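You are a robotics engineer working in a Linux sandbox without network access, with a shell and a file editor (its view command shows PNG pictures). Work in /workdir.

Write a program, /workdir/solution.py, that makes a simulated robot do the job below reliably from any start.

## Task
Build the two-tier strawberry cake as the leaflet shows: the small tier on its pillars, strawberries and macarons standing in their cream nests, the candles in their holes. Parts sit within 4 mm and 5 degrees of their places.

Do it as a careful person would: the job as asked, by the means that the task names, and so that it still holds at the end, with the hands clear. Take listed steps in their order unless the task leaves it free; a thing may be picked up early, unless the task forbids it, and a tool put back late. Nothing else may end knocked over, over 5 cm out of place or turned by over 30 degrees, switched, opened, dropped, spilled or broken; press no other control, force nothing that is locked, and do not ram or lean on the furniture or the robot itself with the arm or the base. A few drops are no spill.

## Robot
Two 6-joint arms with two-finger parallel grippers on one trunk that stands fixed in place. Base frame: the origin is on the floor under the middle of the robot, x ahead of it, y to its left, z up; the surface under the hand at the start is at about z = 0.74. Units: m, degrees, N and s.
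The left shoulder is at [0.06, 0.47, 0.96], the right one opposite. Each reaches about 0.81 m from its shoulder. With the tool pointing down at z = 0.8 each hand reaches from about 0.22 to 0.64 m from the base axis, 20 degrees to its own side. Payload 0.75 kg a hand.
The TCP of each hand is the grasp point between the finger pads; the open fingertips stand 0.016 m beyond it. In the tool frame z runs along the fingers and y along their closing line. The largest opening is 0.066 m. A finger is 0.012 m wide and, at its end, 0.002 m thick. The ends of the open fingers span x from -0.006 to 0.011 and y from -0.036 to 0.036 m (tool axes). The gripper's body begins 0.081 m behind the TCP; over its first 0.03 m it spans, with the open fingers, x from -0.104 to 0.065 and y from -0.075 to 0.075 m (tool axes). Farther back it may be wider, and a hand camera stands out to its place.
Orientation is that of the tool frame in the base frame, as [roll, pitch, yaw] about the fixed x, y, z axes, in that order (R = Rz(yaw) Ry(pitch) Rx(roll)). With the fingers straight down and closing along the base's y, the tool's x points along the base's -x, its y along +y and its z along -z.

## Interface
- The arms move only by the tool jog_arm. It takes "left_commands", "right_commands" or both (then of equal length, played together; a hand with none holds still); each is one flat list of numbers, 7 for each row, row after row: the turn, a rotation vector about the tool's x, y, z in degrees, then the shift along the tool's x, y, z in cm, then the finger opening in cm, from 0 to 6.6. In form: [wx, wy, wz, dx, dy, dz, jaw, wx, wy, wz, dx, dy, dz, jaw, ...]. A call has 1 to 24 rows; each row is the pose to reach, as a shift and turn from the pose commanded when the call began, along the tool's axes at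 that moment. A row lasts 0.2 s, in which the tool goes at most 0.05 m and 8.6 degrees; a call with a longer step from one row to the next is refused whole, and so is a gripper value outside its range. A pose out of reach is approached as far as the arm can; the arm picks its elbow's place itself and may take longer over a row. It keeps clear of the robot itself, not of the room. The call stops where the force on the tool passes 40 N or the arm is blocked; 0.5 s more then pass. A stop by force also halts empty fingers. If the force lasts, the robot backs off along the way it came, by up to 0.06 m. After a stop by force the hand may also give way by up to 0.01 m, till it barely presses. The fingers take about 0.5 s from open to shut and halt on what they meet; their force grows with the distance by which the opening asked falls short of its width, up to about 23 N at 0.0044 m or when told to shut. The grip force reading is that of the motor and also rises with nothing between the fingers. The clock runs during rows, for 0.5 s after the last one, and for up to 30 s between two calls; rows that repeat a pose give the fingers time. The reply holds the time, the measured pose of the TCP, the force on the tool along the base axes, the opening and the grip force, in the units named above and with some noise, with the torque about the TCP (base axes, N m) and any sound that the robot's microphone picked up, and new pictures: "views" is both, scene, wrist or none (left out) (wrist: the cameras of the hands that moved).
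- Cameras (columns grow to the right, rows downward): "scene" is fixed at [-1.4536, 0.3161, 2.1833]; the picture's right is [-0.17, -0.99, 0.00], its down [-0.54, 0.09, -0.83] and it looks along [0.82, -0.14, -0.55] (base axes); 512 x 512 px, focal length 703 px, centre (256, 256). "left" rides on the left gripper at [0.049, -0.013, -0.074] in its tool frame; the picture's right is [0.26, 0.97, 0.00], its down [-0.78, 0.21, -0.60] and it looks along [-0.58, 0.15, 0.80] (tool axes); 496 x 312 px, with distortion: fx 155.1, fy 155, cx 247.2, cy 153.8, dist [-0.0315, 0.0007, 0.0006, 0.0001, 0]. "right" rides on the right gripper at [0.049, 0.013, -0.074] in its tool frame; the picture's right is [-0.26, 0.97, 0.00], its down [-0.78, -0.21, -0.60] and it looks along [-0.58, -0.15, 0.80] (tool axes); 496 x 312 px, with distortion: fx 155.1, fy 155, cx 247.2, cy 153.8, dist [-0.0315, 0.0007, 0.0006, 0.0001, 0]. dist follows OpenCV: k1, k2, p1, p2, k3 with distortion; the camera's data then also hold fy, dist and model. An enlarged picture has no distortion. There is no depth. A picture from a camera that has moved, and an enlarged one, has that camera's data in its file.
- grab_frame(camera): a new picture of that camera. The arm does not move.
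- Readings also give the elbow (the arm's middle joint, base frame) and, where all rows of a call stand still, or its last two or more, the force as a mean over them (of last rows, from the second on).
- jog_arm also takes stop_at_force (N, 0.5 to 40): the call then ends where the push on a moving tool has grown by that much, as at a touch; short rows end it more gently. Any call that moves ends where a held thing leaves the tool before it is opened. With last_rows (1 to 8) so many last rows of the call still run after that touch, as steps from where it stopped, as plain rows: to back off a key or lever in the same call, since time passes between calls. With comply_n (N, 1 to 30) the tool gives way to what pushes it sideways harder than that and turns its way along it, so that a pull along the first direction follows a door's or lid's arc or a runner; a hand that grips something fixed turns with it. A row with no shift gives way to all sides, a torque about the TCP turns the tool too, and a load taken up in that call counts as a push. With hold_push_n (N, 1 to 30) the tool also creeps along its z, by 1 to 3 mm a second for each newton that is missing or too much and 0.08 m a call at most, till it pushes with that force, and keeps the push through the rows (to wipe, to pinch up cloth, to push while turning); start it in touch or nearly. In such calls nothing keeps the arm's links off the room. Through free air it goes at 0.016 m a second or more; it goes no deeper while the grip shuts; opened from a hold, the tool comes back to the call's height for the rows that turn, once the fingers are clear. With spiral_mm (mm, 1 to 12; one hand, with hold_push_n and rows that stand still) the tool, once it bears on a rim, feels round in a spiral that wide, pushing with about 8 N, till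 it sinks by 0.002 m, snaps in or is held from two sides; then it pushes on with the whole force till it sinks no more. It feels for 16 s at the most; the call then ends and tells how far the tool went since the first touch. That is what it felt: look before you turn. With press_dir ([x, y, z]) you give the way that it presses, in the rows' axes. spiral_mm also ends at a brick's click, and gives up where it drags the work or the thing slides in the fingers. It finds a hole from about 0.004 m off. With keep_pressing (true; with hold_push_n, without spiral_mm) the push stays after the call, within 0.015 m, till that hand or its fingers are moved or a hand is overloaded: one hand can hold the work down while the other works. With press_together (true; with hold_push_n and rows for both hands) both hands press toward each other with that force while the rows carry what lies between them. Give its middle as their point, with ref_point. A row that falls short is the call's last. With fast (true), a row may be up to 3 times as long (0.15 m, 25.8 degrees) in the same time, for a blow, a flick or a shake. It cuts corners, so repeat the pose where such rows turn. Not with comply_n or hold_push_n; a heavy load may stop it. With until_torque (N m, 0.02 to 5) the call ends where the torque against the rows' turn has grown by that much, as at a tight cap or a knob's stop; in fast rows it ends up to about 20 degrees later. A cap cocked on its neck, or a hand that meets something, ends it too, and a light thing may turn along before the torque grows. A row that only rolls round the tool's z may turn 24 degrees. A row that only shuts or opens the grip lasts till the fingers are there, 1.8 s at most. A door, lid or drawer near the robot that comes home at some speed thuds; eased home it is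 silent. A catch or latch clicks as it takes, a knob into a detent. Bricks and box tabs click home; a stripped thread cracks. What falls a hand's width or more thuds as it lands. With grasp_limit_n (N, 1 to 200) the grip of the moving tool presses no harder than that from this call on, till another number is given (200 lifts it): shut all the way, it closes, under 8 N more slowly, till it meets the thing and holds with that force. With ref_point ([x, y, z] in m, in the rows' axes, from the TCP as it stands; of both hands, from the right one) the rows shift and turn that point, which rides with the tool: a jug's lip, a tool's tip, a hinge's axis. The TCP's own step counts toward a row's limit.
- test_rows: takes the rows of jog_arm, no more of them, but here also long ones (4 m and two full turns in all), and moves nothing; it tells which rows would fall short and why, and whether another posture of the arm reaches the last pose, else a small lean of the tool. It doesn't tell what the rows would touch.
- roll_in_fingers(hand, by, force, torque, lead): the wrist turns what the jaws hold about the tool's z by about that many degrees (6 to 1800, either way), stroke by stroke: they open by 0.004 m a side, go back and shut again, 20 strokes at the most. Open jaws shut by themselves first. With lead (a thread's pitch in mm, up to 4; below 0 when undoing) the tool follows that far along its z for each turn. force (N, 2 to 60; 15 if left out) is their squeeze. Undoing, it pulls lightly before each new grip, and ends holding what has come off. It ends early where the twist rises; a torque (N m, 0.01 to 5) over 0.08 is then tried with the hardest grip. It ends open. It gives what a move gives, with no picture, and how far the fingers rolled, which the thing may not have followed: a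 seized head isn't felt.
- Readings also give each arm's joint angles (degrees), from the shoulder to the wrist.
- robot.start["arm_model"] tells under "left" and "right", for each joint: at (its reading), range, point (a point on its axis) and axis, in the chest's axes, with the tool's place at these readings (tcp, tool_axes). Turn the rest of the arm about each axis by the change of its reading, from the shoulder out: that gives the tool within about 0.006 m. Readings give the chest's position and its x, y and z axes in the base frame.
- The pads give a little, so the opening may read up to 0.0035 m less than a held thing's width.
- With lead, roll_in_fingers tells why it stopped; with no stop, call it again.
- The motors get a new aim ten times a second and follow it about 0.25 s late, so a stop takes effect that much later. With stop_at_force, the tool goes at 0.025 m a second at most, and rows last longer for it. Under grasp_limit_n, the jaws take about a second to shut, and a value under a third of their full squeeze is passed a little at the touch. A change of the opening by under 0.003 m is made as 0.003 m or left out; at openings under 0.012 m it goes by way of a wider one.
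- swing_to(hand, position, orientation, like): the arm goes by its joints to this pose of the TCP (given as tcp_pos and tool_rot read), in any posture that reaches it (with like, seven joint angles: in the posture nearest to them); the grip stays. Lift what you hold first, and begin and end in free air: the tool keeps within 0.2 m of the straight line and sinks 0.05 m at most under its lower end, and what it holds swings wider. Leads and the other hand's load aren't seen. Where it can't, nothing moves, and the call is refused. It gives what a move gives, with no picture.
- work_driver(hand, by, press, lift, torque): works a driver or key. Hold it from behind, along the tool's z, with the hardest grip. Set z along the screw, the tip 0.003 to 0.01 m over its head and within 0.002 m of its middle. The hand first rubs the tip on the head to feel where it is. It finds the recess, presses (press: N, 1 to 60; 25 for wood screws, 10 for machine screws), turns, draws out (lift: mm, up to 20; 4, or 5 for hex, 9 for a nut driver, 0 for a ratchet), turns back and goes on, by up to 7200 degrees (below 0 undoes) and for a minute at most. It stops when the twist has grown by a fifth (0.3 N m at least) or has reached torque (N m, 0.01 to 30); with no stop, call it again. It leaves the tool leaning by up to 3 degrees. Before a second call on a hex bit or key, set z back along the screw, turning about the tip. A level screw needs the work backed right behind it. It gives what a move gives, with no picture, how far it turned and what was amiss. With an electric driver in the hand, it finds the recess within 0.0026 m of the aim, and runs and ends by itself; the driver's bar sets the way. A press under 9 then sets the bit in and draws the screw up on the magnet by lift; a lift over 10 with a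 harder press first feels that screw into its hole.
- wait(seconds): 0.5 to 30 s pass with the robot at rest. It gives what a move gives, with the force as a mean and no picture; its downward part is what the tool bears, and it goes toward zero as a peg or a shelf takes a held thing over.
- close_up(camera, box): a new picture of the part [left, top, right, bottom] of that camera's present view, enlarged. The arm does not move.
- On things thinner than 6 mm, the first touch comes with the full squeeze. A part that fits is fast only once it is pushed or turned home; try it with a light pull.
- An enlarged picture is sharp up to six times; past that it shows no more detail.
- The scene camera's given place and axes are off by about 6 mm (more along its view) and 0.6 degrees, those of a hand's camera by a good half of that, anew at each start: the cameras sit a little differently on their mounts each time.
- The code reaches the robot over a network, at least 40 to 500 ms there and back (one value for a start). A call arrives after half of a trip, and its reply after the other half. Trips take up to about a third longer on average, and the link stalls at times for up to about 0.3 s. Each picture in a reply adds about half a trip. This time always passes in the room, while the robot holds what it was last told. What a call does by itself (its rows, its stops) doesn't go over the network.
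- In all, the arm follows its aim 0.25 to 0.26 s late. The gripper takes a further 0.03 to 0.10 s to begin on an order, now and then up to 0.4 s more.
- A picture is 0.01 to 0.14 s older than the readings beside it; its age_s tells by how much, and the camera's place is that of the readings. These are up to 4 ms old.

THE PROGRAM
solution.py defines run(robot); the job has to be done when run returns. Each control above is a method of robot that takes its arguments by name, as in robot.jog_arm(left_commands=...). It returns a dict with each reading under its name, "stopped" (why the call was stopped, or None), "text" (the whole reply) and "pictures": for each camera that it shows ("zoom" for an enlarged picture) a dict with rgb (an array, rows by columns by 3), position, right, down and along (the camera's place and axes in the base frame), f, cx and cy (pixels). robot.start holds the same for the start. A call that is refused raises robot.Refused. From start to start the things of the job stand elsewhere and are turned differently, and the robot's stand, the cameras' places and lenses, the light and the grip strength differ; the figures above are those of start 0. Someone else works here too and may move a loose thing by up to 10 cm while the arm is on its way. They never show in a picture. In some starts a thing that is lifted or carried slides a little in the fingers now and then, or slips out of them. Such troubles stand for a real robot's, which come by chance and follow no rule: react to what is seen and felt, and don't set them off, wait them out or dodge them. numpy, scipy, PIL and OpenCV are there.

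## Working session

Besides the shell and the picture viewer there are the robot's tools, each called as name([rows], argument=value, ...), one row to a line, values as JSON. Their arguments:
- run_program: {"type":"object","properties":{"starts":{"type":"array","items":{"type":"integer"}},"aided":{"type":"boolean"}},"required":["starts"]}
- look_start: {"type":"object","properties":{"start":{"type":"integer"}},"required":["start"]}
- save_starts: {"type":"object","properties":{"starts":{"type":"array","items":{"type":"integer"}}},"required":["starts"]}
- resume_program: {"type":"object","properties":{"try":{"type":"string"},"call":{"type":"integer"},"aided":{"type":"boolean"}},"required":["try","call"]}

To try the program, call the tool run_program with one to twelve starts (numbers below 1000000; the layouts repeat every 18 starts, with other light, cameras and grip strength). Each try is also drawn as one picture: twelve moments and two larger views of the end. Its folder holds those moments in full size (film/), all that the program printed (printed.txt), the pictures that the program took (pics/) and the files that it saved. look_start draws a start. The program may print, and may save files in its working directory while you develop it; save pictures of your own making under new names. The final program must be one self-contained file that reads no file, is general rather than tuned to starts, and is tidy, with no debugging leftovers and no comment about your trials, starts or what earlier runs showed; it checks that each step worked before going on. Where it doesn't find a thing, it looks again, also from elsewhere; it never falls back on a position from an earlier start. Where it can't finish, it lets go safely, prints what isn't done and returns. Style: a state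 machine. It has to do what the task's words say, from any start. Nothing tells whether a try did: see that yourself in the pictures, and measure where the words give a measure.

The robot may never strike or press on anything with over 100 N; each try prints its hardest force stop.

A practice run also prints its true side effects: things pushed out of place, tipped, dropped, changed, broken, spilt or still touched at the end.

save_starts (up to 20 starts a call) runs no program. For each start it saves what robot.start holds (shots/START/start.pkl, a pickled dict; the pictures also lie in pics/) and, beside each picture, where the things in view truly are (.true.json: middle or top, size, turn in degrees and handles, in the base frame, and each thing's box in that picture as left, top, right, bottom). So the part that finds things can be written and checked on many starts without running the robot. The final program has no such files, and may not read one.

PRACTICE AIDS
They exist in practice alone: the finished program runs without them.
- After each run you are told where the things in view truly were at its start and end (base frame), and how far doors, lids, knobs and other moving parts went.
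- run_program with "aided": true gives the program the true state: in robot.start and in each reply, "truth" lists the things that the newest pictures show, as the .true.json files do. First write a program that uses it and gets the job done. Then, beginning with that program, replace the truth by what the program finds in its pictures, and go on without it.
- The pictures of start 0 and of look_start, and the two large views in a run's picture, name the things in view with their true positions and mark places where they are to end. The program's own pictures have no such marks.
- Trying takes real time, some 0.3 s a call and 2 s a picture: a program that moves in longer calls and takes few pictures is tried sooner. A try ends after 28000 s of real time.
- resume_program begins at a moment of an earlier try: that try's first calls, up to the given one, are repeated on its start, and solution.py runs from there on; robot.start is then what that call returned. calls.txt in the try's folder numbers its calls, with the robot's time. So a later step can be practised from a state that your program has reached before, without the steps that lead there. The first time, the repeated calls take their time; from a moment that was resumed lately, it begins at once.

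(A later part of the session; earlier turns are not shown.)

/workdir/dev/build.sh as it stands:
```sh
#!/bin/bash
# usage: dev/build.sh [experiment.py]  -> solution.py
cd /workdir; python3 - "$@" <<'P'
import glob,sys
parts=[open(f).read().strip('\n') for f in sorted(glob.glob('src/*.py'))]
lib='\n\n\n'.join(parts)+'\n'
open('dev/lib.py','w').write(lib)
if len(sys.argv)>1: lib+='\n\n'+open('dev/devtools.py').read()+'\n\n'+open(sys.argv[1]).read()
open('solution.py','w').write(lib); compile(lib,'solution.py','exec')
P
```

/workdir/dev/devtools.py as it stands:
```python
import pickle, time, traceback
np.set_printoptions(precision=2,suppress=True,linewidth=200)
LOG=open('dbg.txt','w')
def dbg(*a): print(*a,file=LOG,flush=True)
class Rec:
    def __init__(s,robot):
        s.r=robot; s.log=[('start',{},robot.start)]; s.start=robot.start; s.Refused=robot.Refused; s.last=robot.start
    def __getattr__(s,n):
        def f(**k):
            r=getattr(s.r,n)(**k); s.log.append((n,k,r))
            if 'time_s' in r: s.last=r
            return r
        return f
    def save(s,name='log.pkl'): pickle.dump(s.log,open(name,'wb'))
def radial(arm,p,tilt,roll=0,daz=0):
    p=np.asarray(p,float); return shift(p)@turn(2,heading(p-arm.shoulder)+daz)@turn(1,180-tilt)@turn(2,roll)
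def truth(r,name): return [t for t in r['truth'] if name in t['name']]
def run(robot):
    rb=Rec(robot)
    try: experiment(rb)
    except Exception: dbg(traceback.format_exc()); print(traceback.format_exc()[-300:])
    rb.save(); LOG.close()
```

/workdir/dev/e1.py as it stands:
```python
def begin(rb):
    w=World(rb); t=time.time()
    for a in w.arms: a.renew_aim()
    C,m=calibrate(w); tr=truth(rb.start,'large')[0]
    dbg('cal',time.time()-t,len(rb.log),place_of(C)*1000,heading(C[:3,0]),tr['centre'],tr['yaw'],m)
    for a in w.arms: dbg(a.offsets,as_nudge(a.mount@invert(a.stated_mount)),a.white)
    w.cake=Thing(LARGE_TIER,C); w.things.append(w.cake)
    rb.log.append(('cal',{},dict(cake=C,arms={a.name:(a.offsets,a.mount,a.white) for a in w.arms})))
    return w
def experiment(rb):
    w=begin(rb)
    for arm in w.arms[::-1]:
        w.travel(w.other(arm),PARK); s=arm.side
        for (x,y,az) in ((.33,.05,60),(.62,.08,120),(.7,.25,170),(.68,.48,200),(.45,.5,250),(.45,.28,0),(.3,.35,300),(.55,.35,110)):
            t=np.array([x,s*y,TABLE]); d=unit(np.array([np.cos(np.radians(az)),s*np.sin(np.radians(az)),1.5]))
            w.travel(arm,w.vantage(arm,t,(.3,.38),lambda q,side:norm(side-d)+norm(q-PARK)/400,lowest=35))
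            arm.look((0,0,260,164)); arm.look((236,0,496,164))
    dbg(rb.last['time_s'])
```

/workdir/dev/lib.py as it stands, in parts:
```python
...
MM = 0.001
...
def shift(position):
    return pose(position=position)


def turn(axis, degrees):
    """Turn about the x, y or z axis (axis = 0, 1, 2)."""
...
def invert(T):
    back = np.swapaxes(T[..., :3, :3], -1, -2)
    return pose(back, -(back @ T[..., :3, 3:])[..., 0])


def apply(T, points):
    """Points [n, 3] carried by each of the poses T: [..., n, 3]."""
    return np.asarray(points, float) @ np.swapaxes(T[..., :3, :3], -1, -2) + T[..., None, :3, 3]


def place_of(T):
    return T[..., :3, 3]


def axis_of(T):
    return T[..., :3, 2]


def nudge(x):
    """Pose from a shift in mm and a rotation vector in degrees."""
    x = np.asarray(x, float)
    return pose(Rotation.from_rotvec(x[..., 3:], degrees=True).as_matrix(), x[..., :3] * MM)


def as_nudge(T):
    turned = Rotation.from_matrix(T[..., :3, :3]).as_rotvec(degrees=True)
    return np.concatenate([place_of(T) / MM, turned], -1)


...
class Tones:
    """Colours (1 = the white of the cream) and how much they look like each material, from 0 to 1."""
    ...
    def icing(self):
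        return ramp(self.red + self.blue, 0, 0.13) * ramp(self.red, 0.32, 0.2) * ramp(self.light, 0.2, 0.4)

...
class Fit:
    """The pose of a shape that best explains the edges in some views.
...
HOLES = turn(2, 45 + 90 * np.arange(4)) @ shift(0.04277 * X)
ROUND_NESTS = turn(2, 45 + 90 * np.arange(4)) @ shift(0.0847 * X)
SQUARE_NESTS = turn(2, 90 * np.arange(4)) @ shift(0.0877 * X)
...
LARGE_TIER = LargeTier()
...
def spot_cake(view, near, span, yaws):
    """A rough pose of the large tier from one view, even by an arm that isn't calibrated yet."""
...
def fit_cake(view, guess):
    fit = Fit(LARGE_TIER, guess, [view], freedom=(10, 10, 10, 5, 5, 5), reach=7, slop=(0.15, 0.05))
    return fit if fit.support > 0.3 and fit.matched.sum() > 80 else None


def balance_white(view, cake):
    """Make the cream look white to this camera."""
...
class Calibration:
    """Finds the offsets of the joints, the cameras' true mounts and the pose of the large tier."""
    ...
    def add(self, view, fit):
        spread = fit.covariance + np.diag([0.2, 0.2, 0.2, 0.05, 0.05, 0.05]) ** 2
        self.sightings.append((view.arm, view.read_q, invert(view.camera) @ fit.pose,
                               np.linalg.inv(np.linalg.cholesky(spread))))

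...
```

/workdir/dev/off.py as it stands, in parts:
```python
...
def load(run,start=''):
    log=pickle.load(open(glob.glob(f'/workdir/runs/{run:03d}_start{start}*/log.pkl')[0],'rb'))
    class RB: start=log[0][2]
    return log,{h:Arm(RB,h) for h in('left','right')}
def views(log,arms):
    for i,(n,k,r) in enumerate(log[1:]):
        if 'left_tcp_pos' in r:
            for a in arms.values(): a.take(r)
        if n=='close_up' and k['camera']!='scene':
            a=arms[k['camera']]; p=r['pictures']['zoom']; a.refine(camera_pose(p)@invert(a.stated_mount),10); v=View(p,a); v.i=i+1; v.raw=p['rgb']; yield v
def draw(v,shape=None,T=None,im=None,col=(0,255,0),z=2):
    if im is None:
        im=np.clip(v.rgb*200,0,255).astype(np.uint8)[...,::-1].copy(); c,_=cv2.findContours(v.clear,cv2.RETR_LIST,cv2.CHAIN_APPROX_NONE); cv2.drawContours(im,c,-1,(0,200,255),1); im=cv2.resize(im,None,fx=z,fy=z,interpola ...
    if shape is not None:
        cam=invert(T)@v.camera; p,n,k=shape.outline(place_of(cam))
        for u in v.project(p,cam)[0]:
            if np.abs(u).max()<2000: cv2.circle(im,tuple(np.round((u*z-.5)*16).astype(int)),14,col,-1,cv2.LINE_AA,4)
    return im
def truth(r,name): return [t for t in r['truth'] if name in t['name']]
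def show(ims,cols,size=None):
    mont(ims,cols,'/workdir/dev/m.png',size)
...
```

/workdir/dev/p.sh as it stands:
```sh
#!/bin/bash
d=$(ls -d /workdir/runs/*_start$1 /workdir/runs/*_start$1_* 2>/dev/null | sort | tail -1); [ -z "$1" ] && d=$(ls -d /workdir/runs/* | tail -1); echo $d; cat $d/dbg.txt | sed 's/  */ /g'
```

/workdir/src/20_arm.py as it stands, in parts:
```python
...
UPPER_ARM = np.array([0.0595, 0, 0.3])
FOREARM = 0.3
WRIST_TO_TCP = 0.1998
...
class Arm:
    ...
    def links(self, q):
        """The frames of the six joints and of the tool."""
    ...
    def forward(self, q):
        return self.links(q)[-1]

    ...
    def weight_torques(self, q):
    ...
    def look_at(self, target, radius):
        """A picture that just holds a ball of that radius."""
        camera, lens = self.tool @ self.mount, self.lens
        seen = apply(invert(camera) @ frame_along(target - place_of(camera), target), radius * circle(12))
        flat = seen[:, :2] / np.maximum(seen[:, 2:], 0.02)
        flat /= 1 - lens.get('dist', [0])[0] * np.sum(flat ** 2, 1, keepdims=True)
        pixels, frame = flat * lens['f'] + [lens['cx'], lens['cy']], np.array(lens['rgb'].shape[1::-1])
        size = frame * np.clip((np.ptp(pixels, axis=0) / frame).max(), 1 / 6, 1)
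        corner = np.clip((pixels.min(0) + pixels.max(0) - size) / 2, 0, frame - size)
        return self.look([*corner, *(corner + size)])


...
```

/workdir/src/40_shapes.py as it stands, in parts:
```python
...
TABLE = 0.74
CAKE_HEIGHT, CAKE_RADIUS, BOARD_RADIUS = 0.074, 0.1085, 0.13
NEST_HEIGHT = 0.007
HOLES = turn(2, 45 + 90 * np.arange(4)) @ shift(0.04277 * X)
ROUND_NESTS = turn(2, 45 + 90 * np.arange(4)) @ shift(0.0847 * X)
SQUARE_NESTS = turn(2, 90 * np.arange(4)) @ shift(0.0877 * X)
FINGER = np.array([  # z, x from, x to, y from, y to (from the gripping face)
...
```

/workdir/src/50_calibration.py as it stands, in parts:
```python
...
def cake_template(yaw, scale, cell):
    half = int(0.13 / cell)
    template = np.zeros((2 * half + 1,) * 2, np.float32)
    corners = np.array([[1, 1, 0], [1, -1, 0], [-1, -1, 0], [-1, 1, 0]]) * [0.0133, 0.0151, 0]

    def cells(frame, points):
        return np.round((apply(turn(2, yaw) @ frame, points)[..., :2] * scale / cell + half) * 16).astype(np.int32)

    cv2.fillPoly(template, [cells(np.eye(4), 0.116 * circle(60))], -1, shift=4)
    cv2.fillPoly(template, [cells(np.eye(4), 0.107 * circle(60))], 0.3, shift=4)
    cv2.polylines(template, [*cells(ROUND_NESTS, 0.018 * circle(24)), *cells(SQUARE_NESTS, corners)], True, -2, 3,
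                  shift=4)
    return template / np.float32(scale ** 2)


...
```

run_program(starts=[1,13], aided=true)

```text
start 1: the program ran to its end; ended at 34 s after 28 calls; force stops 0; side effects: none; picture: runs/022_start1/film.png
truly, at the start (base frame, m): large cake tier middle [0.546, -0.052, 0.781], turned -88.0 degrees; small cake tier middle [0.38, -0.361, 0.774], turned -150.0 degrees; cake pillar middle [0.639, -0.255, 0.798], turned -91.0 degrees; cake pillar middle [0.638, -0.307, 0.798], turned -91.0 degrees; cake pillar middle [0.637, -0.359, 0.798], turned -91.0 degrees; cake pillar middle [0.637, -0.411, 0.798], turned -91.0 degrees; hulled strawberry middle [0.721, 0.277, 0.759], turned -52.0 degrees; hulled strawberry middle [0.644, 0.381, 0.759], turned -78.0 degrees; hulled strawberry middle [0.325, -0.043, 0.759], turned -151.0 degrees; hulled strawberry middle [0.289, 0.304, 0.759], turned -52.0 degrees; hulled strawberry middle [0.445, 0.088, 0.754], turned -176.0 degrees; pistachio macaron middle [0.606, 0.292, 0.764], turned -36.0 degrees; pistachio macaron middle [0.607, 0.24, 0.764], turned -36.0 degrees; pistachio macaron middle [0.608, 0.188, 0.764], turned -36.0 degrees; pistachio macaron middle [0.61, 0.136, 0.764], turned -36.0 degrees; cocoa tin middle [0.532, -0.57, 0.804], turned -90.0 degrees
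truly, at the end (base frame, m): large cake tier middle [0.546, -0.052, 0.781], turned -88.0 degrees; small cake tier middle [0.38, -0.361, 0.774], turned -150.0 degrees; cake pillar middle [0.639, -0.255, 0.798], turned -91.0 degrees; cake pillar middle [0.638, -0.307, 0.798], turned -91.0 degrees; cake pillar middle [0.637, -0.359, 0.798], turned -91.0 degrees; cake pillar middle [0.637, -0.411, 0.798], turned -91.0 degrees; birthday candle middle [0.588, -0.24, 0.788], turned -91.0 degrees; birthday candle middle [0.587, -0.286, 0.788], turned -91.0 degrees; birthday candle middle [0.586, -0.332, 0.788], turned -91.0 degrees; birthday candle middle [0.585, -0.378, 0.788], turned -91.0 degrees; birthday candle middle [0.584, -0.424, 0.788], turned -91.0 degrees; hulled strawberry middle [0.721, 0.277, 0.759], turned -52.0 degrees; hulled strawberry middle [0.644, 0.381, 0.759], turned -78.0 degrees; hulled strawberry middle [0.325, -0.043, 0.759], turned -151.0 degrees; hulled strawberry middle [0.289, 0.304, 0.759], turned -52.0 degrees; hulled strawberry middle [0.445, 0.088, 0.754], turned -176.0 degrees
solution.py", line 748, in calibrate
    cake, visited, seen = find_cake(world, arm), [], 0
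                          ~~~~~~~~~^^^^^^^^^^^^
  File "solution.py", line 740, in find_cake
    raise Trouble('the large tier is nowhere to be seen')
<run_path>.Trouble: the large tier is nowhere to be seen

start 13: the program ran to its end; ended at 35 s after 27 calls; force stops 0; side effects: none; picture: runs/022_start13/film.png
truly, at the start (base frame, m): large cake tier middle [0.431, -0.062, 0.781], turned -176.0 degrees; small cake tier middle [0.374, -0.38, 0.774], turned 135.0 degrees; cake pillar middle [0.634, -0.305, 0.798], turned -88.0 degrees; cake pillar middle [0.635, -0.357, 0.798], turned -88.0 degrees; cake pillar middle [0.637, -0.409, 0.798], turned -88.0 degrees; cake pillar middle [0.639, -0.461, 0.798], turned -88.0 degrees; birthday candle middle [0.581, -0.293, 0.788], turned -88.0 degrees; birthday candle middle [0.583, -0.339, 0.788], turned -88.0 degrees; birthday candle middle [0.584, -0.385, 0.788], turned -88.0 degrees; birthday candle middle [0.586, -0.431, 0.788], turned -88.0 degrees; birthday candle middle [0.588, -0.477, 0.788], turned -88.0 degrees; hulled strawberry middle [0.297, 0.163, 0.759], turned 88.0 degrees; hulled strawberry middle [0.687, 0.219, 0.759], turned -130.0 degrees; hulled strawberry middle [0.59, 0.427, 0.759], turned -46.0 degrees; hulled strawberry middle [0.557, 0.221, 0.759], turned 143.0 degrees; hulled strawberry middle [0.353, 0.367, 0.759], turned 114.0 degrees
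truly, at the end (base frame, m): large cake tier middle [0.431, -0.062, 0.781], turned -176.0 degrees; small cake tier middle [0.374, -0.38, 0.774], turned 135.0 degrees; cake pillar middle [0.634, -0.305, 0.798], turned -88.0 degrees; cake pillar middle [0.635, -0.357, 0.798], turned -88.0 degrees; cake pillar middle [0.637, -0.409, 0.798], turned -88.0 degrees; cake pillar middle [0.639, -0.461, 0.798], turned -88.0 degrees; birthday candle middle [0.581, -0.293, 0.788], turned -88.0 degrees; birthday candle middle [0.583, -0.339, 0.788], turned -88.0 degrees; birthday candle middle [0.584, -0.385, 0.788], turned -88.0 degrees; birthday candle middle [0.586, -0.431, 0.788], turned -88.0 degrees; birthday candle middle [0.588, -0.477, 0.788], turned -88.0 degrees; hulled strawberry middle [0.297, 0.163, 0.759], turned 88.0 degrees; hulled strawberry middle [0.687, 0.219, 0.759], turned -130.0 degrees; hulled strawberry middle [0.59, 0.427, 0.759], turned -46.0 degrees; hulled strawberry middle [0.557, 0.221, 0.759], turned 143.0 degrees; hulled strawberry middle [0.353, 0.367, 0.759], turned 114.0 degrees
solution.py", line 748, in calibrate
    cake, visited, seen = find_cake(world, arm), [], 0
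                          ~~~~~~~~~^^^^^^^^^^^^
  File "solution.py", line 740, in find_cake
    raise Trouble('the large tier is nowhere to be seen')
<run_path>.Trouble: the large tier is nowhere to be seen
```

```bash
cd /workdir; dev/p.sh 1; dev/p.sh 13
```

```text
/workdir/runs/022_start1
Traceback (most recent call last):
 File "solution.py", line 911, in run
 try: experiment(rb)
 ~~~~~~~~~~^^^^
 File "solution.py", line 926, in experiment
 w=begin(rb)
 File "solution.py", line 919, in begin
 C,m=calibrate(w); tr=truth(rb.start,'large')[0]
 ~~~~~~~~~^^^
 File "solution.py", line 748, in calibrate
 cake, visited, seen = find_cake(world, arm), [], 0
 ~~~~~~~~~^^^^^^^^^^^^
 File "solution.py", line 740, in find_cake
 raise Trouble('the large tier is nowhere to be seen')
<run_path>.Trouble: the large tier is nowhere to be seen

/workdir/runs/022_start13
Traceback (most recent call last):
 File "solution.py", line 911, in run
 try: experiment(rb)
 ~~~~~~~~~~^^^^
 File "solution.py", line 926, in experiment
 w=begin(rb)
 File "solution.py", line 919, in begin
 C,m=calibrate(w); tr=truth(rb.start,'large')[0]
 ~~~~~~~~~^^^
 File "solution.py", line 748, in calibrate
 cake, visited, seen = find_cake(world, arm), [], 0
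 ~~~~~~~~~^^^^^^^^^^^^
 File "solution.py", line 740, in find_cake
 raise Trouble('the large tier is nowhere to be seen')
<run_path>.Trouble: the large tier is nowhere to be seen
```

```bash
cd /workdir; cat > dev/t.py <<'E'
from off import *
ims=[]
for s in (1,13):
    log,arms=load(22,s); tr=truth(log[0][2],'large')[0]
    for i,v in enumerate(views(log,arms)):
        if i>2: break
        if i==0:
            b=v.rgb.min(-1)>np.percentile(v.rgb.min(-1),99); v.arm.white=v.arm.white*np.median(v.rgb[b],0); print(v.arm.white)
        g=spot_cake(v,np.array([.48,0]),0.2,np.arange(-45,45,5)); f=Fit(LARGE_TIER, g, [v], freedom=(10, 10, 10, 5, 5, 5), reach=7, slop=(0.15, 0.05)); print(place_of(g),f.support,f.matched,f.shown,v.f)
        if i==1: ims.append(np.repeat((Tones(v.rgb).icing()*255).astype(np.uint8)[...,None],3,2))
        else: ims.append(draw(v,LARGE_TIER,f.pose,z=1))
show(ims,3)
E
python3 dev/t.py
```

```text
[204.88 205.1  206.26]
[ 0.7  -0.17  0.79] 0.056363636363636366 [31.] [550.] 142.9
[ 0.7  -0.17  0.79] 0.021778584392014518 [12.] [551.] 142.9
[ 0.7  -0.17  0.79] 0.06170598911070781 [34.] [551.] 547.0
[223.92 224.24 221.4 ]
[ 0.7  -0.08  0.79] 0.023593466424682397 [13.] [551.] 142.4
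[ 0.7  -0.08  0.79] 0.019963702359346643 [11.] [551.] 142.4
[ 0.69 -0.07  0.79] 0.016245487364620937 [9.] [554.] 552.9
```

View /workdir/dev/m.png

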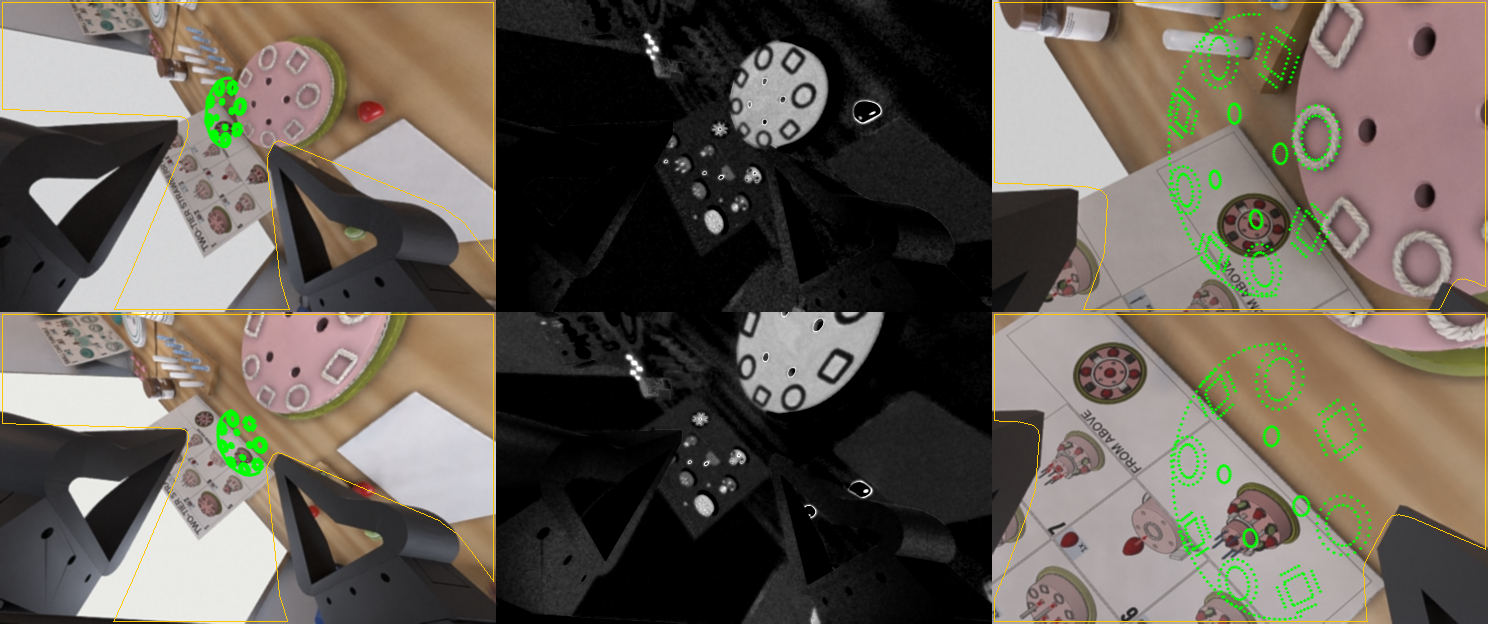

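```bash
cd /workdir; sed -i 's/0.107 \* circle(60))\], 0.3, shift=4)/0.107 * circle(60))], 1, shift=4)/' src/50_calibration.py; sed -i 's/return self.look(\[\*corner/return self.look([*corner/' src/20_arm.py; dev/build.sh dev/e1.py; python3 dev/t.py
```

```text
[204.88 205.1  206.26]
[ 0.54 -0.05  0.81] 0.39059674502712477 [216.] [553.] 142.9
[ 0.54 -0.05  0.81] 0.3858695652173913 [213.] [552.] 142.9
[ 0.55 -0.05  0.81] 0.47003154574132494 [149.] [317.] 547.0
[223.92 224.24 221.4 ]
[ 0.43 -0.09  0.84] 0.4592391304347826 [169.] [368.] 142.4
[ 0.43 -0.09  0.84] 0.4782608695652174 [176.] [368.] 142.4
[0.62 0.1  0.79] 0.005847953216374269 [1.] [171.] 552.9
```

run_program(starts=[1,13], aided=true)

```text
start 1: the program ran to its end; ended at 283 s after 104 calls; force stops 0; side effects: none; picture: runs/023_start1/film.png
truly, at the start (base frame, m): large cake tier middle [0.546, -0.052, 0.781], turned -88.0 degrees; small cake tier middle [0.38, -0.361, 0.774], turned -150.0 degrees; cake pillar middle [0.639, -0.255, 0.798], turned -91.0 degrees; cake pillar middle [0.638, -0.307, 0.798], turned -91.0 degrees; cake pillar middle [0.637, -0.359, 0.798], turned -91.0 degrees; cake pillar middle [0.637, -0.411, 0.798], turned -91.0 degrees; hulled strawberry middle [0.721, 0.277, 0.759], turned -52.0 degrees; hulled strawberry middle [0.644, 0.381, 0.759], turned -78.0 degrees; hulled strawberry middle [0.325, -0.043, 0.759], turned -151.0 degrees; hulled strawberry middle [0.289, 0.304, 0.759], turned -52.0 degrees; hulled strawberry middle [0.445, 0.088, 0.754], turned -176.0 degrees; pistachio macaron middle [0.606, 0.292, 0.764], turned -36.0 degrees; pistachio macaron middle [0.607, 0.24, 0.764], turned -36.0 degrees; pistachio macaron middle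 [0.608, 0.188, 0.764], turned -36.0 degrees; pistachio macaron middle [0.61, 0.136, 0.764], turned -36.0 degrees; cocoa tin middle [0.532, -0.57, 0.804], turned -90.0 degrees
truly, at the end (base frame, m): large cake tier middle [0.546, -0.052, 0.781], turned -88.0 degrees; small cake tier middle [0.38, -0.361, 0.774], turned -150.0 degrees; cake pillar middle [0.639, -0.255, 0.798], turned -91.0 degrees; cake pillar middle [0.638, -0.307, 0.798], turned -91.0 degrees; birthday candle middle [0.588, -0.24, 0.788], turned -91.0 degrees; birthday candle middle [0.587, -0.286, 0.788], turned -91.0 degrees; birthday candle middle [0.586, -0.332, 0.788], turned -91.0 degrees; hulled strawberry middle [0.721, 0.277, 0.759], turned -52.0 degrees; hulled strawberry middle [0.644, 0.381, 0.759], turned -78.0 degrees; hulled strawberry middle [0.325, -0.043, 0.759], turned -151.0 degrees; hulled strawberry middle [0.289, 0.304, 0.759], turned -52.0 degrees; hulled strawberry middle [0.445, 0.088, 0.754], turned -176.0 degrees; pistachio macaron middle [0.606, 0.292, 0.764], turned -36.0 degrees; pistachio macaron middle [0.607, 0.24, 0.764], turned -36.0 degrees; pistachio macaron middle [0.608, 0.188, 0.764], turned -36.0 degrees; pistachio macaron middle [0.61, 0.136, 0.764], turned -36.0 degrees
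rm(q-PARK)/400,lowest=35))
                 ~~~~~~~~~^^^^^^^^^^^^^^^^^^^^^^^^^^^^^^^^^^^^^^^^^^^^^^^^^^^^^^^^^^^^^^^^^^^^^^
  File "solution.py", line 884, in vantage
    raise Trouble(f'the {arm.name} camera has no place to look from')
<run_path>.Trouble: the right camera has no place to look from

start 13: the program ran to its end; ended at 300 s after 98 calls; force stops 0; side effects: none; picture: runs/023_start13/film.png
truly, at the start (base frame, m): large cake tier middle [0.431, -0.062, 0.781], turned -176.0 degrees; small cake tier middle [0.374, -0.38, 0.774], turned 135.0 degrees; cake pillar middle [0.634, -0.305, 0.798], turned -88.0 degrees; cake pillar middle [0.635, -0.357, 0.798], turned -88.0 degrees; cake pillar middle [0.637, -0.409, 0.798], turned -88.0 degrees; cake pillar middle [0.639, -0.461, 0.798], turned -88.0 degrees; birthday candle middle [0.581, -0.293, 0.788], turned -88.0 degrees; birthday candle middle [0.583, -0.339, 0.788], turned -88.0 degrees; birthday candle middle [0.584, -0.385, 0.788], turned -88.0 degrees; birthday candle middle [0.586, -0.431, 0.788], turned -88.0 degrees; birthday candle middle [0.588, -0.477, 0.788], turned -88.0 degrees; hulled strawberry middle [0.297, 0.163, 0.759], turned 88.0 degrees; hulled strawberry middle [0.687, 0.219, 0.759], turned -130.0 degrees; hulled strawberry middle [0.59, 0.427, 0.759], turned -46.0 degrees; hulled strawberry middle [0.557, 0.221, 0.759], turned 143.0 degrees; hulled strawberry middle [0.353, 0.367, 0.759], turned 114.0 degrees
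truly, at the end (base frame, m): large cake tier middle [0.431, -0.062, 0.781], turned -176.0 degrees; small cake tier middle [0.374, -0.38, 0.774], turned 135.0 degrees; cake pillar middle [0.634, -0.305, 0.798], turned -88.0 degrees; cake pillar middle [0.635, -0.357, 0.798], turned -88.0 degrees; cake pillar middle [0.637, -0.409, 0.798], turned -88.0 degrees; cake pillar middle [0.639, -0.461, 0.798], turned -88.0 degrees; birthday candle middle [0.581, -0.293, 0.788], turned -88.0 degrees; birthday candle middle [0.583, -0.339, 0.788], turned -88.0 degrees; birthday candle middle [0.584, -0.385, 0.788], turned -88.0 degrees; birthday candle middle [0.586, -0.431, 0.788], turned -88.0 degrees; birthday candle middle [0.588, -0.477, 0.788], turned -88.0 degrees; hulled strawberry middle [0.297, 0.163, 0.759], turned 88.0 degrees; hulled strawberry middle [0.687, 0.219, 0.759], turned -130.0 degrees; hulled strawberry middle [0.59, 0.427, 0.759], turned -46.0 degrees; hulled strawberry middle [0.557, 0.221, 0.759], turned 143.0 degrees; hulled strawberry middle [0.353, 0.367, 0.759], turned 114.0 degrees
rm(q-PARK)/400,lowest=35))
                 ~~~~~~~~~^^^^^^^^^^^^^^^^^^^^^^^^^^^^^^^^^^^^^^^^^^^^^^^^^^^^^^^^^^^^^^^^^^^^^^
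  File "solution.py", line 884, in vantage
    raise Trouble(f'the {arm.name} camera has no place to look from')
<run_path>.Trouble: the right camera has no place to look from
```

```bash
cd /workdir; dev/p.sh 1; dev/p.sh 13
```

```text
/workdir/runs/023_start1
cal 138.351646900177 97 [542.8 -56.84 814.67] 1.843311247407496 [0.546, -0.052, 0.781] -88.0 [0.72 0.38 1.17 0.36 0.54 0.83 0.6 0.77 0.96 0.44 0.68 0.77 0.98 1.29 0.89 0.78 1.37 0.54 1.54 1.11 0.87 0.79 0.76 0.47]
[ 0.51 -0.09 0.06 0.19 -0.54 -0.58] [-1.1 3.38 0.78 0.24 0.26 -0.01] [180.04 169.75 163.4 ]
[ 0.51 0.44 -0.38 -2.86 2.1 1.94] [ 2.24 -1.37 -5.56 0.08 0.05 0.05] [197.36 183.54 181.6 ]
Traceback (most recent call last):
 File "solution.py", line 911, in run
 try: experiment(rb)
 ~~~~~~~~~~^^^^
 File "solution.py", line 931, in experiment
 w.travel(arm,w.vantage(arm,t,(.3,.38),lambda q,side:norm(side-d)+norm(q-PARK)/400,lowest=35))
 ~~~~~~~~~^^^^^^^^^^^^^^^^^^^^^^^^^^^^^^^^^^^^^^^^^^^^^^^^^^^^^^^^^^^^^^^^^^^^^^
 File "solution.py", line 884, in vantage
 raise Trouble(f'the {arm.name} camera has no place to look from')
<run_path>.Trouble: the right camera has no place to look from

/workdir/runs/023_start13
cal 154.4162516593933 98 [422. -60.85 814.77] 4.167244921456 [0.431, -0.062, 0.781] -176.0 [0.73 0.68 2.11 0.32 0.64 2.71 0.47 0.76 0.61 1.54 1.15 1.46 0.92 3.19 0.8 2.33 1.37 0.96 1.54 1.46 3.59 1.82 1.02 1.67]
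[ 2.2 0.53 -0.26 -5.35 1.96 -2.37] [-3.18 -0.75 -3.26 0.38 0.09 0.06] [218.86 206.36 201.31]
[ 0.31 0.13 0.06 -0.79 2.76 -0.97] [-1.7 3.43 6.84 -0.02 0.37 -0.05] [206.74 195.01 193.92]
Traceback (most recent call last):
 File "solution.py", line 911, in run
 try: experiment(rb)
 ~~~~~~~~~~^^^^
 File "solution.py", line 931, in experiment
 w.travel(arm,w.vantage(arm,t,(.3,.38),lambda q,side:norm(side-d)+norm(q-PARK)/400,lowest=35))
 ~~~~~~~~~^^^^^^^^^^^^^^^^^^^^^^^^^^^^^^^^^^^^^^^^^^^^^^^^^^^^^^^^^^^^^^^^^^^^^^
 File "solution.py", line 884, in vantage
 raise Trouble(f'the {arm.name} camera has no place to look from')
<run_path>.Trouble: the right camera has no place to look from
```

```bash
cd /workdir; cat > dev/mk.py <<'E'
from off import *
D={}
for run,s in ((9,12),(9,2),(9,7),(23,1),(23,13)):
    log,arms=load(run,s); tr=truth(log[0][2],'large')[0]; cal=Calibration(list(arms.values())); done=set()
    for i,v in enumerate(views(log,arms)):
        if v.f<200: continue
        g=spot_cake(v,tr['centre'],0.07,np.arange(-12,13,4)); f=fit_cake(v,g)
        if f:
            cal.add(v,f)
            if v.arm not in done: balance_white(v,f.pose); done.add(v.arm)
    for a in arms.values(): a.robot=None; a.lens=None
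    D[run,s]=(arms,cal.sightings,tr); print(len(cal.sightings))
pickle.dump(D,open('dev/sight.pkl','wb'))
log,arms=load(23,13); t=0
for n,k,r in log[1:30]:
    if 'time_s' in r: print(n,round(r['time_s']-t,1),len(list(k.values())[0])//7 if n=='jog_arm' else '',end='; '); t=r['time_s']
E
python3 dev/mk.py; cat > dev/t.py <<'E'
from off import *
D=pickle.load(open('dev/sight.pkl','rb'))
def solve(key,extra,fix=False):
    arms,S,tr=D[key]; arms=list(arms.values()); owner,rq,seen,wh=(np.array(c) for c in zip(*S))
    yaw=(tr['yaw']+45)%90-45; tq=[a.weight_torques(rq[owner==a]) for a in arms]
    pri=[1.2,1,1,3,3,3,4,4,4,.4,.4,.4]+[.3*('flex' in extra)+1e-4]*6+[1*('lash' in extra)+1e-4]*6+[4*('base' in extra)+1e-4]*3+[.5*('tilt' in extra)+1e-4]*2+[.02*('gain' in extra)+1e-6]*6+[3*('link' in extra)+1e-4]*2
    n=len(pri); exp=np.array(pri*2+([.4,.4,1,20] if fix else [200,200,1,20])+[.01*('scale' in extra)+1e-6])
    def mis(x,raw=False):
        cam=np.zeros_like(seen)
        for a,o,t in zip(arms,x[:2*n].reshape(2,n),tq):
            q=rq[owner==a]; q=q+o[:6]+o[12:18]*t+o[18:24]*np.tanh(t/0.02)+o[29:35]*(q-q.mean(0))
            F=a.links(q); T=shift(axis_of(F[1])*o[35]*MM+axis_of(F[2])*o[36]*MM)@F[-1]
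            cam[owner==a]=shift(a.shoulder)@nudge([*o[24:29],0])@shift(-a.shoulder)@T@shift(o[6:9]*MM)@a.stated_mount@nudge([0,0,0,*o[9:12]])
        c=x[2*n:]; C=shift([tr['centre'][0]+c[0]*MM,tr['centre'][1]+c[1]*MM,.814+c[2]*MM])@turn(2,yaw+c[3])
        s2=seen.copy(); s2[:,:3,3]*=1+c[4]
        e=as_nudge(invert(cam@s2)@C)
        return e if raw else (wh@e[...,None])[...,0]
    x=np.zeros(len(exp))
    for sc in (30,3): x=least_squares(lambda x:np.concatenate([mis(x).ravel(),x/exp]),x,loss='soft_l1',f_scale=sc,x_scale=np.minimum(exp,3),max_nfev=12).x
    return x,np.sum(np.minimum(mis(x)**2,16))+np.sum((x/exp)**2),n
if __name__=='__main__':
  for key in D:
    print(key,len(D[key][1])*6)
    for extra in ('','flex','lash','base','tilt','gain','link','scale'):
        x,c,n=solve(key,extra); print('  ',extra,round(c),x[2*n:2*n+4],round(x[-1],4),end=' | ')
        if extra in('flex','lash'): k=12 if extra=='flex' else 18; print(x[k+1:k+6],x[n+k+1:n+k+6],end='')
        print()
E
time python3 dev/t.py
```

```text
85
85
87
26
22
swing_to 0.9 ; swing_to 0.9 ; jog_arm 4.4 18; jog_arm 4.0 16; jog_arm 6.7 24; jog_arm 2.0 6; jog_arm 5.9 24; jog_arm 5.6 24; jog_arm 2.8 10; jog_arm 5.3 21; jog_arm 5.0 19; jog_arm 4.7 20; jog_arm 6.2 24; jog_arm 5.6 24; jog_arm 2.6 9; jog_arm 5.9 24; jog_arm 3.0 11; jog_arm 3.0 9; jog_arm 5.5 24; jog_arm 2.2 7; (9, 12) 510
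    585 [-4.03 -0.41  0.6  -0.35] 0.0 | 
   flex 476 [-3.3   0.1  -1.17 -0.33] 0.0 | [0.   0.08 0.24 0.17 0.04] [-0.03  0.14  0.35  0.08  0.07]
   lash 545 [-4.04 -0.42 -0.01 -0.36] 0.0 | [ 0.22 -0.13  0.01  0.02  0.03] [ 0.1  -0.06  0.06  0.05  0.01]
   base 449 [-2.8   0.42  0.1  -0.19] 0.0 | 
   tilt 458 [-4.31 -0.75  0.1  -0.41] 0.0 | 
   gain 355 [-2.02 -0.98 -1.36 -0.37] 0.0 | 
   link 535 [-3.49  0.72  0.22 -0.28] 0.0 | 
   scale 481 [-3.33 -0.58  0.37 -0.36] 0.0039 | 
(9, 2) 510
    367 [ 3.92 -4.26 -0.78 -0.11] 0.0 | 
   flex 312 [ 3.14 -3.89  0.02 -0.08] 0.0 | [ 0.04 -0.1  -0.04  0.11  0.03] [ 0.01 -0.01  0.03  0.02  0.06]
   lash 364 [ 3.95 -4.27 -0.75 -0.1 ] 0.0 | [ 0.06  0.03 -0.01  0.44 -0.  ] [ 0.05  0.07 -0.    0.16  0.03]
   base 334 [ 3.35 -4.2  -0.1  -0.1 ] 0.0 | 
   tilt 310 [ 4.25 -4.59 -0.3  -0.15] 0.0 | 
   gain 245 [ 2.76 -3.7   0.23 -0.07] 0.0 | 
   link 226 [ 1.77 -3.78 -0.84 -0.08] 0.0 | 
   scale 302 [ 4.61 -4.22 -1.03 -0.1 ] 0.0033 | 
(9, 7) 522
    255 [-1.05  1.76  0.49 -0.09] 0.0 | 
   flex 232 [-1.39  2.06 -0.   -0.07] 0.0 | [ 0.02 -0.01  0.27  0.17  0.06] [ 0.    0.04  0.   -0.05  0.01]
   lash 243 [-1.19  1.88  0.36 -0.08] 0.0 | [ 0.04 -0.01  0.02 -0.13  0.04] [ 0.06 -0.1   0.    0.03 -0.  ]
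   base 247 [-1.14  2.76  0.05  0.05] 0.0 | 
   tilt 202 [-1.42  2.09 -0.03 -0.05] 0.0 | 
   gain 180 [-1.01  1.75 -0.16 -0.09] 0.0 | 
   link 205 [-1.88  1.9   0.24 -0.09] 0.0 | 
   scale 200 [-0.52  1.76  0.33 -0.09] 0.0028 | 
(23, 1) 156
    128 [-3.16 -4.79  0.52 -0.1 ] 0.0 | 
   flex 109 [-3.29 -4.93  0.43 -0.07] 0.0 | [ 0.01  0.13 -0.06  0.1   0.01] [0.01 0.06 0.14 0.02 0.  ]
   lash 119 [-3.23 -4.79  0.56 -0.08] 0.0 | [-0.02  0.01 -0.02  0.05  0.01] [ 0.21 -0.18  0.03  0.01  0.  ]
   base 108 [-2.07 -4.72  0.05 -0.13] 0.0 | 
   tilt 120 [-3.35 -4.92  0.28 -0.1 ] 0.0 | 
   gain 90 [-2.2  -5.19  0.18 -0.11] 0.0 | 
   link 128 [-3.27 -4.73  0.54 -0.1 ] 0.0 | 
   scale 98 [-2.42 -4.82  0.53 -0.1 ] 0.0052 | 
(23, 13) 132
    274 [-7.84  1.94  0.13  0.21] 0.0 | 
   flex 268 [-7.3   1.84 -0.15  0.2 ] 0.0 | [-0.03  0.15  0.16 -0.14  0.06] [-0.02 -0.02 -0.06  0.02  0.14]
   lash 267 [-7.92  1.95 -0.09  0.21] 0.0 | [ 0.33 -0.15  0.   -0.01  0.04] [ 0.18 -0.09  0.01  0.01  0.18]
   base 264 [-7.    2.62  0.02  0.32] 0.0 | 
   tilt 251 [-8.07  1.88 -0.5   0.21] 0.0 | 
   gain 243 [-6.5   1.58 -1.02  0.17] 0.0 | 
   link 263 [-6.88  2.98  0.07  0.27] 0.0 | 
   scale 274 [-7.71  1.85  0.06  0.2 ] 0.0013 | 
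real	0m16.721s
user	0m33.060s
sys	0m0.040s
```

```bash
cd /workdir; sed -i 's/0.04277 \* X/0.04293 * X/; s/0.0847 \* X/0.085 * X/; s/0.0877 \* X/0.088 * X/; s/0.074, 0.1085, 0.13/0.074, 0.1089, 0.13/' src/40_shapes.py; dev/build.sh; python3 dev/mk.py >/dev/null; cat > dev/t2.py <<'E'
from t import *
for key in D:
    print(key,len(D[key][1])*6,[round(solve(key,e)[1]) for e in ('','scale','link','tilt','base')])
    x,c,n=solve(key,'gain'); print('  gain',round(c),x[29:35]*100,x[n+29:n+35]*100)
    x,c,n=solve(key,'gain link tilt scale base flex'); print('  all',round(c),x[2*n:]*[1,1,1,1,100]); 
    for o in (x[:n],x[n:2*n]): print('     off',o[:6],'base',o[24:29],'gain',o[29:35]*100,'link',o[35:])
arms,S,tr=D[23,13]; cal=Calibration(list(arms.values())); cal.sightings=S; C,m=cal.solve(shift(tr['centre'])@turn(2,4))
for (a,q,seen,w),mm in zip(S,m): print(a.name[0],q.round(0),as_nudge(invert(a.forward(q+a.offsets)@a.mount@seen)@C),round(mm,1))
E
python3 dev/t2.py
```

```text
(9, 12) 516 [472, 471, 405, 317, 398]
  gain 337 [-0.28 -0.19  0.1  -0.14  0.    0.  ] [-0.04 -0.25  0.01 -0.35 -0.1   0.01]
  all 181 [-2.36  1.55 -0.12 -0.19  0.02]
     off [ 1.27  0.04 -0.29 -3.51  0.16  2.16] base [-0.99 -1.59  0.41  0.42  0.12] gain [ 0.02  0.21  0.37 -0.02  0.25 -0.  ] link [-0.9  -0.91]
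     off [-0.26 -0.07 -0.29  0.05  1.79  1.89] base [ 0.99  1.59  1.44 -0.39  0.63] gain [-0.22  0.82 -0.03  0.13  0.06  0.  ] link [0.03 1.69]
(9, 2) 510 [310, 310, 260, 256, 241]
  gain 249 [ 0.14  0.21 -0.08  0.03  0.09  0.01] [ 0.1   0.09 -0.13 -0.12 -0.1  -0.  ]
  all 175 [ 2.33 -3.17 -0.1  -0.04 -0.12]
     off [-0.33  0.43  0.21  2.24 -2.36 -3.87] base [-0.15 -0.03  0.89  0.03 -0.2 ] gain [ 0.23  1.02  0.25 -0.06  0.23  0.  ] link [-1.76 -0.96]
     off [-0.56  0.12  0.33  0.87 -0.67 -1.2 ] base [ 0.15  0.03  0.65 -0.12  0.09] gain [-0.01  0.77  0.01  0.09  0.06  0.  ] link [-1.21  0.47]
(9, 7) 528 [210, 206, 202, 150, 195]
  gain 187 [ 0.08  0.04 -0.07 -0.22 -0.16  0.01] [ 0.09  0.07  0.   -0.05  0.    0.  ]
  all 126 [-1.96  3.62  0.02  0.1  -0.14]
     off [ 0.72 -0.4   0.3  -2.47  0.02 -1.36] base [-1.02 -0.31 -0.56  0.21  0.4 ] gain [0.09 0.26 0.1  0.06 0.04 0.  ] link [-0.98 -0.6 ]
     off [-0.82  0.24 -0.28  3.03  0.66  0.16] base [ 1.02  0.3   0.3  -0.08  0.12] gain [-0.04  0.64 -0.1   0.09 -0.02  0.  ] link [-0.64  0.84]
(23, 1) 156 [106, 102, 102, 93, 91]
  gain 89 [-0.09 -0.21 -0.19 -0.   -0.23 -0.03] [-0.16 -0.06 -0.03 -0.07 -0.11 -0.03]
  all 66 [-1.85 -6.5  -0.07 -0.2   0.3 ]
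     off [ 0.46 -0.46  0.08  0.17 -0.57 -0.69] base [-0.1  -0.99  0.71  0.25  0.35] gain [ 0.    0.09 -0.06  0.03 -0.08 -0.01] link [0.49 0.74]
     off [ 0.31 -0.3  -0.35 -2.88  2.14  1.86] base [ 0.1   0.99  0.42 -0.4   0.24] gain [ 0.23  0.8   0.27  0.    0.09 -0.03] link [-1.28  0.87]
(23, 13) 132 [289, 286, 276, 262, 283]
  gain 250 [ 0.05 -0.03  0.12 -0.09 -0.09 -0.02] [ 0.14  0.46  0.61 -0.03  0.16 -0.02]
  all 176 [-7.23  2.1  -0.29  0.21  0.23]
     off [ 1.94  0.45 -0.96 -5.38  1.99 -2.48] base [-1.05 -1.48  3.44  0.66  0.21] gain [ 0.46  1.15  0.48 -0.02 -0.07 -0.02] link [-2.2  -0.13]
     off [ 0.15 -0.34 -0.19 -0.79  2.95 -1.14] base [ 1.06  1.48  1.39 -0.72  0.96] gain [ 0.38  1.44  0.67  0.09  0.28 -0.01] link [-0.44 -0.31]
l [ 51.  28.  64.  -0.  60. -53.] [-0.01  0.28  0.85  0.29 -0.1   0.08] 0.8
l [ 45.   6. 115.  94.  22. 120.] [-0.24 -0.26 -0.08  0.04 -0.12 -0.07] 0.7
l [ 26.  53.  36.  69. 103. 113.] [ 0.95 -0.61  0.37  0.46 -0.1   0.1 ] 1.8
l [ 73.  19.  90. -61.  35. 148.] [-0.32  0.01  0.39 -0.08  0.06 -0.09] 0.4
l [  72.    6.  116.  -69.   15. -111.] [-0.41  0.03 -0.24  0.22  0.07 -0.08] 1.0
l [ 77.  61.  32. -59.  94.   4.] [-0.62  1.58  0.39  0.21  0.26  0.29] 2.6
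l [ 53.   6. 108.  62.  18. -23.] [-0.1  -0.25  0.06  0.05  0.03 -0.09] 0.5
l [ 69.  41.  49. -17.  81. 122.] [-0.43  0.3   0.63 -0.12  0.08  0.05] 0.8
l [ 79.  21.  97. -71.  58.   6.] [ 0.33 -0.08 -0.11  0.12 -0.1   0.06] 0.5
l [  32.   47.   33.   29.  108. -123.] [ 0.18 -0.16 -0.03  0.16 -0.46  0.35] 1.3
l [26. 24. 90. 56. 77. 47.] [ 0.14  0.09  0.32  0.46 -0.31 -0.01] 1.0
l [  84.   48.   45.  -50.   94. -123.] [-0.42  1.1   0.49  0.01  0.29  0.06] 1.7
r [  52.   -0.  127.  -69.   26. -109.] [-0.56 -0.22  0.48 -0.2   0.49  0.04] 1.1
r [ 23.  60.  29.  55. 108. 136.] [ 0.   -1.47  0.36  0.08 -0.5  -0.13] 2.0
r [ 32.  -3. 132.  83.  17. 113.] [-0.58 -0.18  0.04 -0.13  0.15 -0.02] 1.0
r [ 76.  22.  90. -52.  57. 126.] [ 0.06  0.23  0.17  0.1   0.51 -0.09] 1.3
r [ 11.  18.  96.  65.  78. -37.] [-0.05  0.01  0.4  -0.28  0.04 -0.08] 0.7
r [ 80.  24.  80. -62.  75. -31.] [ 0.37 -0.46  1.08  0.17  0.51 -0.17] 1.6
r [ 60.   1. 117.  -6.  14.  33.] [-1.75  1.51 -0.41  0.26  0.75  0.25] 3.7
r [ 22.  23.  90.  58.  77. 117.] [ 1.22  0.36  1.24  0.07 -0.11 -0.06] 2.3
r [  35.    2.  115.   50.   15. -131.] [-0.06 -0.16  0.96 -0.19 -0.22 -0.09] 1.0
r [ 14.  55.  38.  63. 105.  -3.] [ 0.48 -0.77 -0.24 -0.28 -0.1   0.04] 1.3
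```

```bash
cd /workdir; cat > dev/t2.py <<'E'
from off import *
D=pickle.load(open('dev/sight.pkl','rb'))
P=np.vstack([place_of(HOLES),place_of(ROUND_NESTS),place_of(SQUARE_NESTS)])
def dpose(seen):
    def pr(T): p=apply(T,P); return p[:,:2]/p[:,2:]
    u=pr(seen); J=np.stack([(pr(seen@nudge(.01*e))-u).ravel()/.01 for e in np.eye(6)],1)
    r2=(u**2).sum(1,keepdims=True)
    return np.linalg.lstsq(J,np.stack([u.ravel(),(u*r2).ravel(),(u*[1,0]).ravel(),(0*u+[1,0]).ravel(),(0*u+[0,1]).ravel()],1),rcond=None)[0].T
def solve(key,extra):
    arms,S,tr=D[key]; arms=list(arms.values()); owner,rq,seen,wh=(np.array(c) for c in zip(*S)); dp=np.array([dpose(s) for s in seen])
    yaw=(tr['yaw']+45)%90-45; tq=[a.weight_torques(rq[owner==a]) for a in arms]
    on=lambda k,v,n=1:[v*(k in extra)+1e-6]*n
    pri=[1.2,1,1,3,3,3,4,4,4,.4,.4,.4]+on('foc',.02)+on('k1',.02)+on('asp',.01)+on('pp',.02,2)+on('flex',.3,6)+on('tilt',.4,2)+on('side',.3,4)
    n=len(pri); exp=np.array(pri*2+[200,200,1,20]+on('lean',.4,2))
    def mis(x):
        cam=np.zeros_like(seen); s2=seen.copy()
        for a,o,t in zip(arms,x[:2*n].reshape(2,n),tq):
            q=rq[owner==a]; q=q+o[:6]+o[17:23]*t; s=a.side
            F=shift(a.shoulder)@nudge([0,0,0,*o[23:25],0])@turn(2,-s*q[:,0])@turn(0,o[25])@turn(1,q[:,1])@shift(UPPER_ARM)@turn(0,o[26])@turn(1,q[:,2])@shift(FOREARM*Z)@turn(0,o[27])@turn(2,-s*q[:,3])@turn(0,o[28])@turn(1,q[:,4])@turn(2,-s*q[:,5])@shift(WRIST_TO_TCP*Z)
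            cam[owner==a]=F@shift(o[6:9]*MM)@a.stated_mount@nudge([0,0,0,*o[9:12]])
            s2[owner==a]=seen[owner==a]@nudge(np.einsum('k,nkj->nj',o[12:17],dp[owner==a]))
        c=x[2*n:]; C=shift([tr['centre'][0]+c[0]*MM,tr['centre'][1]+c[1]*MM,.814+c[2]*MM])@nudge([0,0,0,c[4],c[5],0])@turn(2,yaw+c[3])
        return (wh@as_nudge(invert(cam@s2)@C)[...,None])[...,0]
    x=np.zeros(len(exp))
    for sc in (30,3): x=least_squares(lambda x:np.concatenate([mis(x).ravel(),x/exp]),x,loss='soft_l1',f_scale=sc,x_scale=np.minimum(exp,3),max_nfev=12).x
    return x,np.sum(np.minimum(mis(x)**2,16))+np.sum((x/exp)**2),n
for key in D:
    print(key,{e:round(solve(key,e)[1]) for e in ('','foc','k1','asp','pp','flex','tilt','side','lean','lean foc','lean foc pp','lean foc pp flex')})
    x,c,n=solve(key,'lean foc pp flex'); print('  ',x[2*n:],x[12:17]*100,x[n+12:n+17]*100,x[18:22],x[n+18:n+22])
E
python3 dev/t2.py
```

```text
(9, 12) {'': 472, 'foc': 472, 'k1': 470, 'asp': 467, 'pp': 447, 'flex': 358, 'tilt': 318, 'side': 376, 'lean': 420, 'lean foc': 420, 'lean foc pp': 394, 'lean foc pp flex': 319}
   [-2.51 -0.64 -0.72 -0.37 -0.14 -0.05] [ 0.    0.    0.   -0.04 -0.12] [ 0.    0.    0.   -0.   -0.32] [-0.01  0.01  0.21  0.22] [-0.03  0.    0.27  0.05]
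(9, 2) {'': 310, 'foc': 309, 'k1': 310, 'asp': 301, 'pp': 299, 'flex': 269, 'tilt': 256, 'side': 250, 'lean': 277, 'lean foc': 276, 'lean foc pp': 257, 'lean foc pp flex': 225}
   [ 3.81 -4.6  -1.14 -0.12 -0.1   0.13] [-0.13  0.    0.   -0.08 -0.2 ] [-0.12  0.   -0.   -0.09 -0.38] [ 0.02 -0.13 -0.02  0.11] [ 0.02 -0.05  0.07  0.02]
(9, 7) {'': 210, 'foc': 209, 'k1': 209, 'asp': 202, 'pp': 199, 'flex': 189, 'tilt': 150, 'side': 198, 'lean': 175, 'lean foc': 174, 'lean foc pp': 165, 'lean foc pp flex': 149}
   [-0.49  1.94  0.96 -0.08  0.04 -0.13] [-0.2  0.   0.  -0.  -0.3] [-0.01  0.    0.   -0.04 -0.15] [ 0.01 -0.11  0.17  0.19] [ 0.01 -0.02  0.   -0.03]
(23, 1) {'': 106, 'foc': 103, 'k1': 105, 'asp': 95, 'pp': 100, 'flex': 96, 'tilt': 94, 'side': 87, 'lean': 103, 'lean foc': 101, 'lean foc pp': 97, 'lean foc pp flex': 90}
   [-2.62 -4.67  0.45 -0.09  0.05 -0.02] [-0.04  0.    0.   -0.01 -0.32] [ 0.25  0.    0.    0.02 -0.18] [ 0.    0.07 -0.    0.05] [-0.01 -0.01  0.17  0.07]
(23, 13) {'': 289, 'foc': 285, 'k1': 267, 'asp': 288, 'pp': 284, 'flex': 277, 'tilt': 263, 'side': 166, 'lean': 280, 'lean foc': 277, 'lean foc pp': 273, 'lean foc pp flex': 255}
   [-6.53  1.41 -0.17  0.17 -0.15 -0.09] [-0.23  0.    0.   -0.07 -0.38] [-0.33  0.   -0.   -0.23 -0.19] [-0.04  0.12  0.18 -0.12] [-0.02 -0.09 -0.05  0.08]
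```

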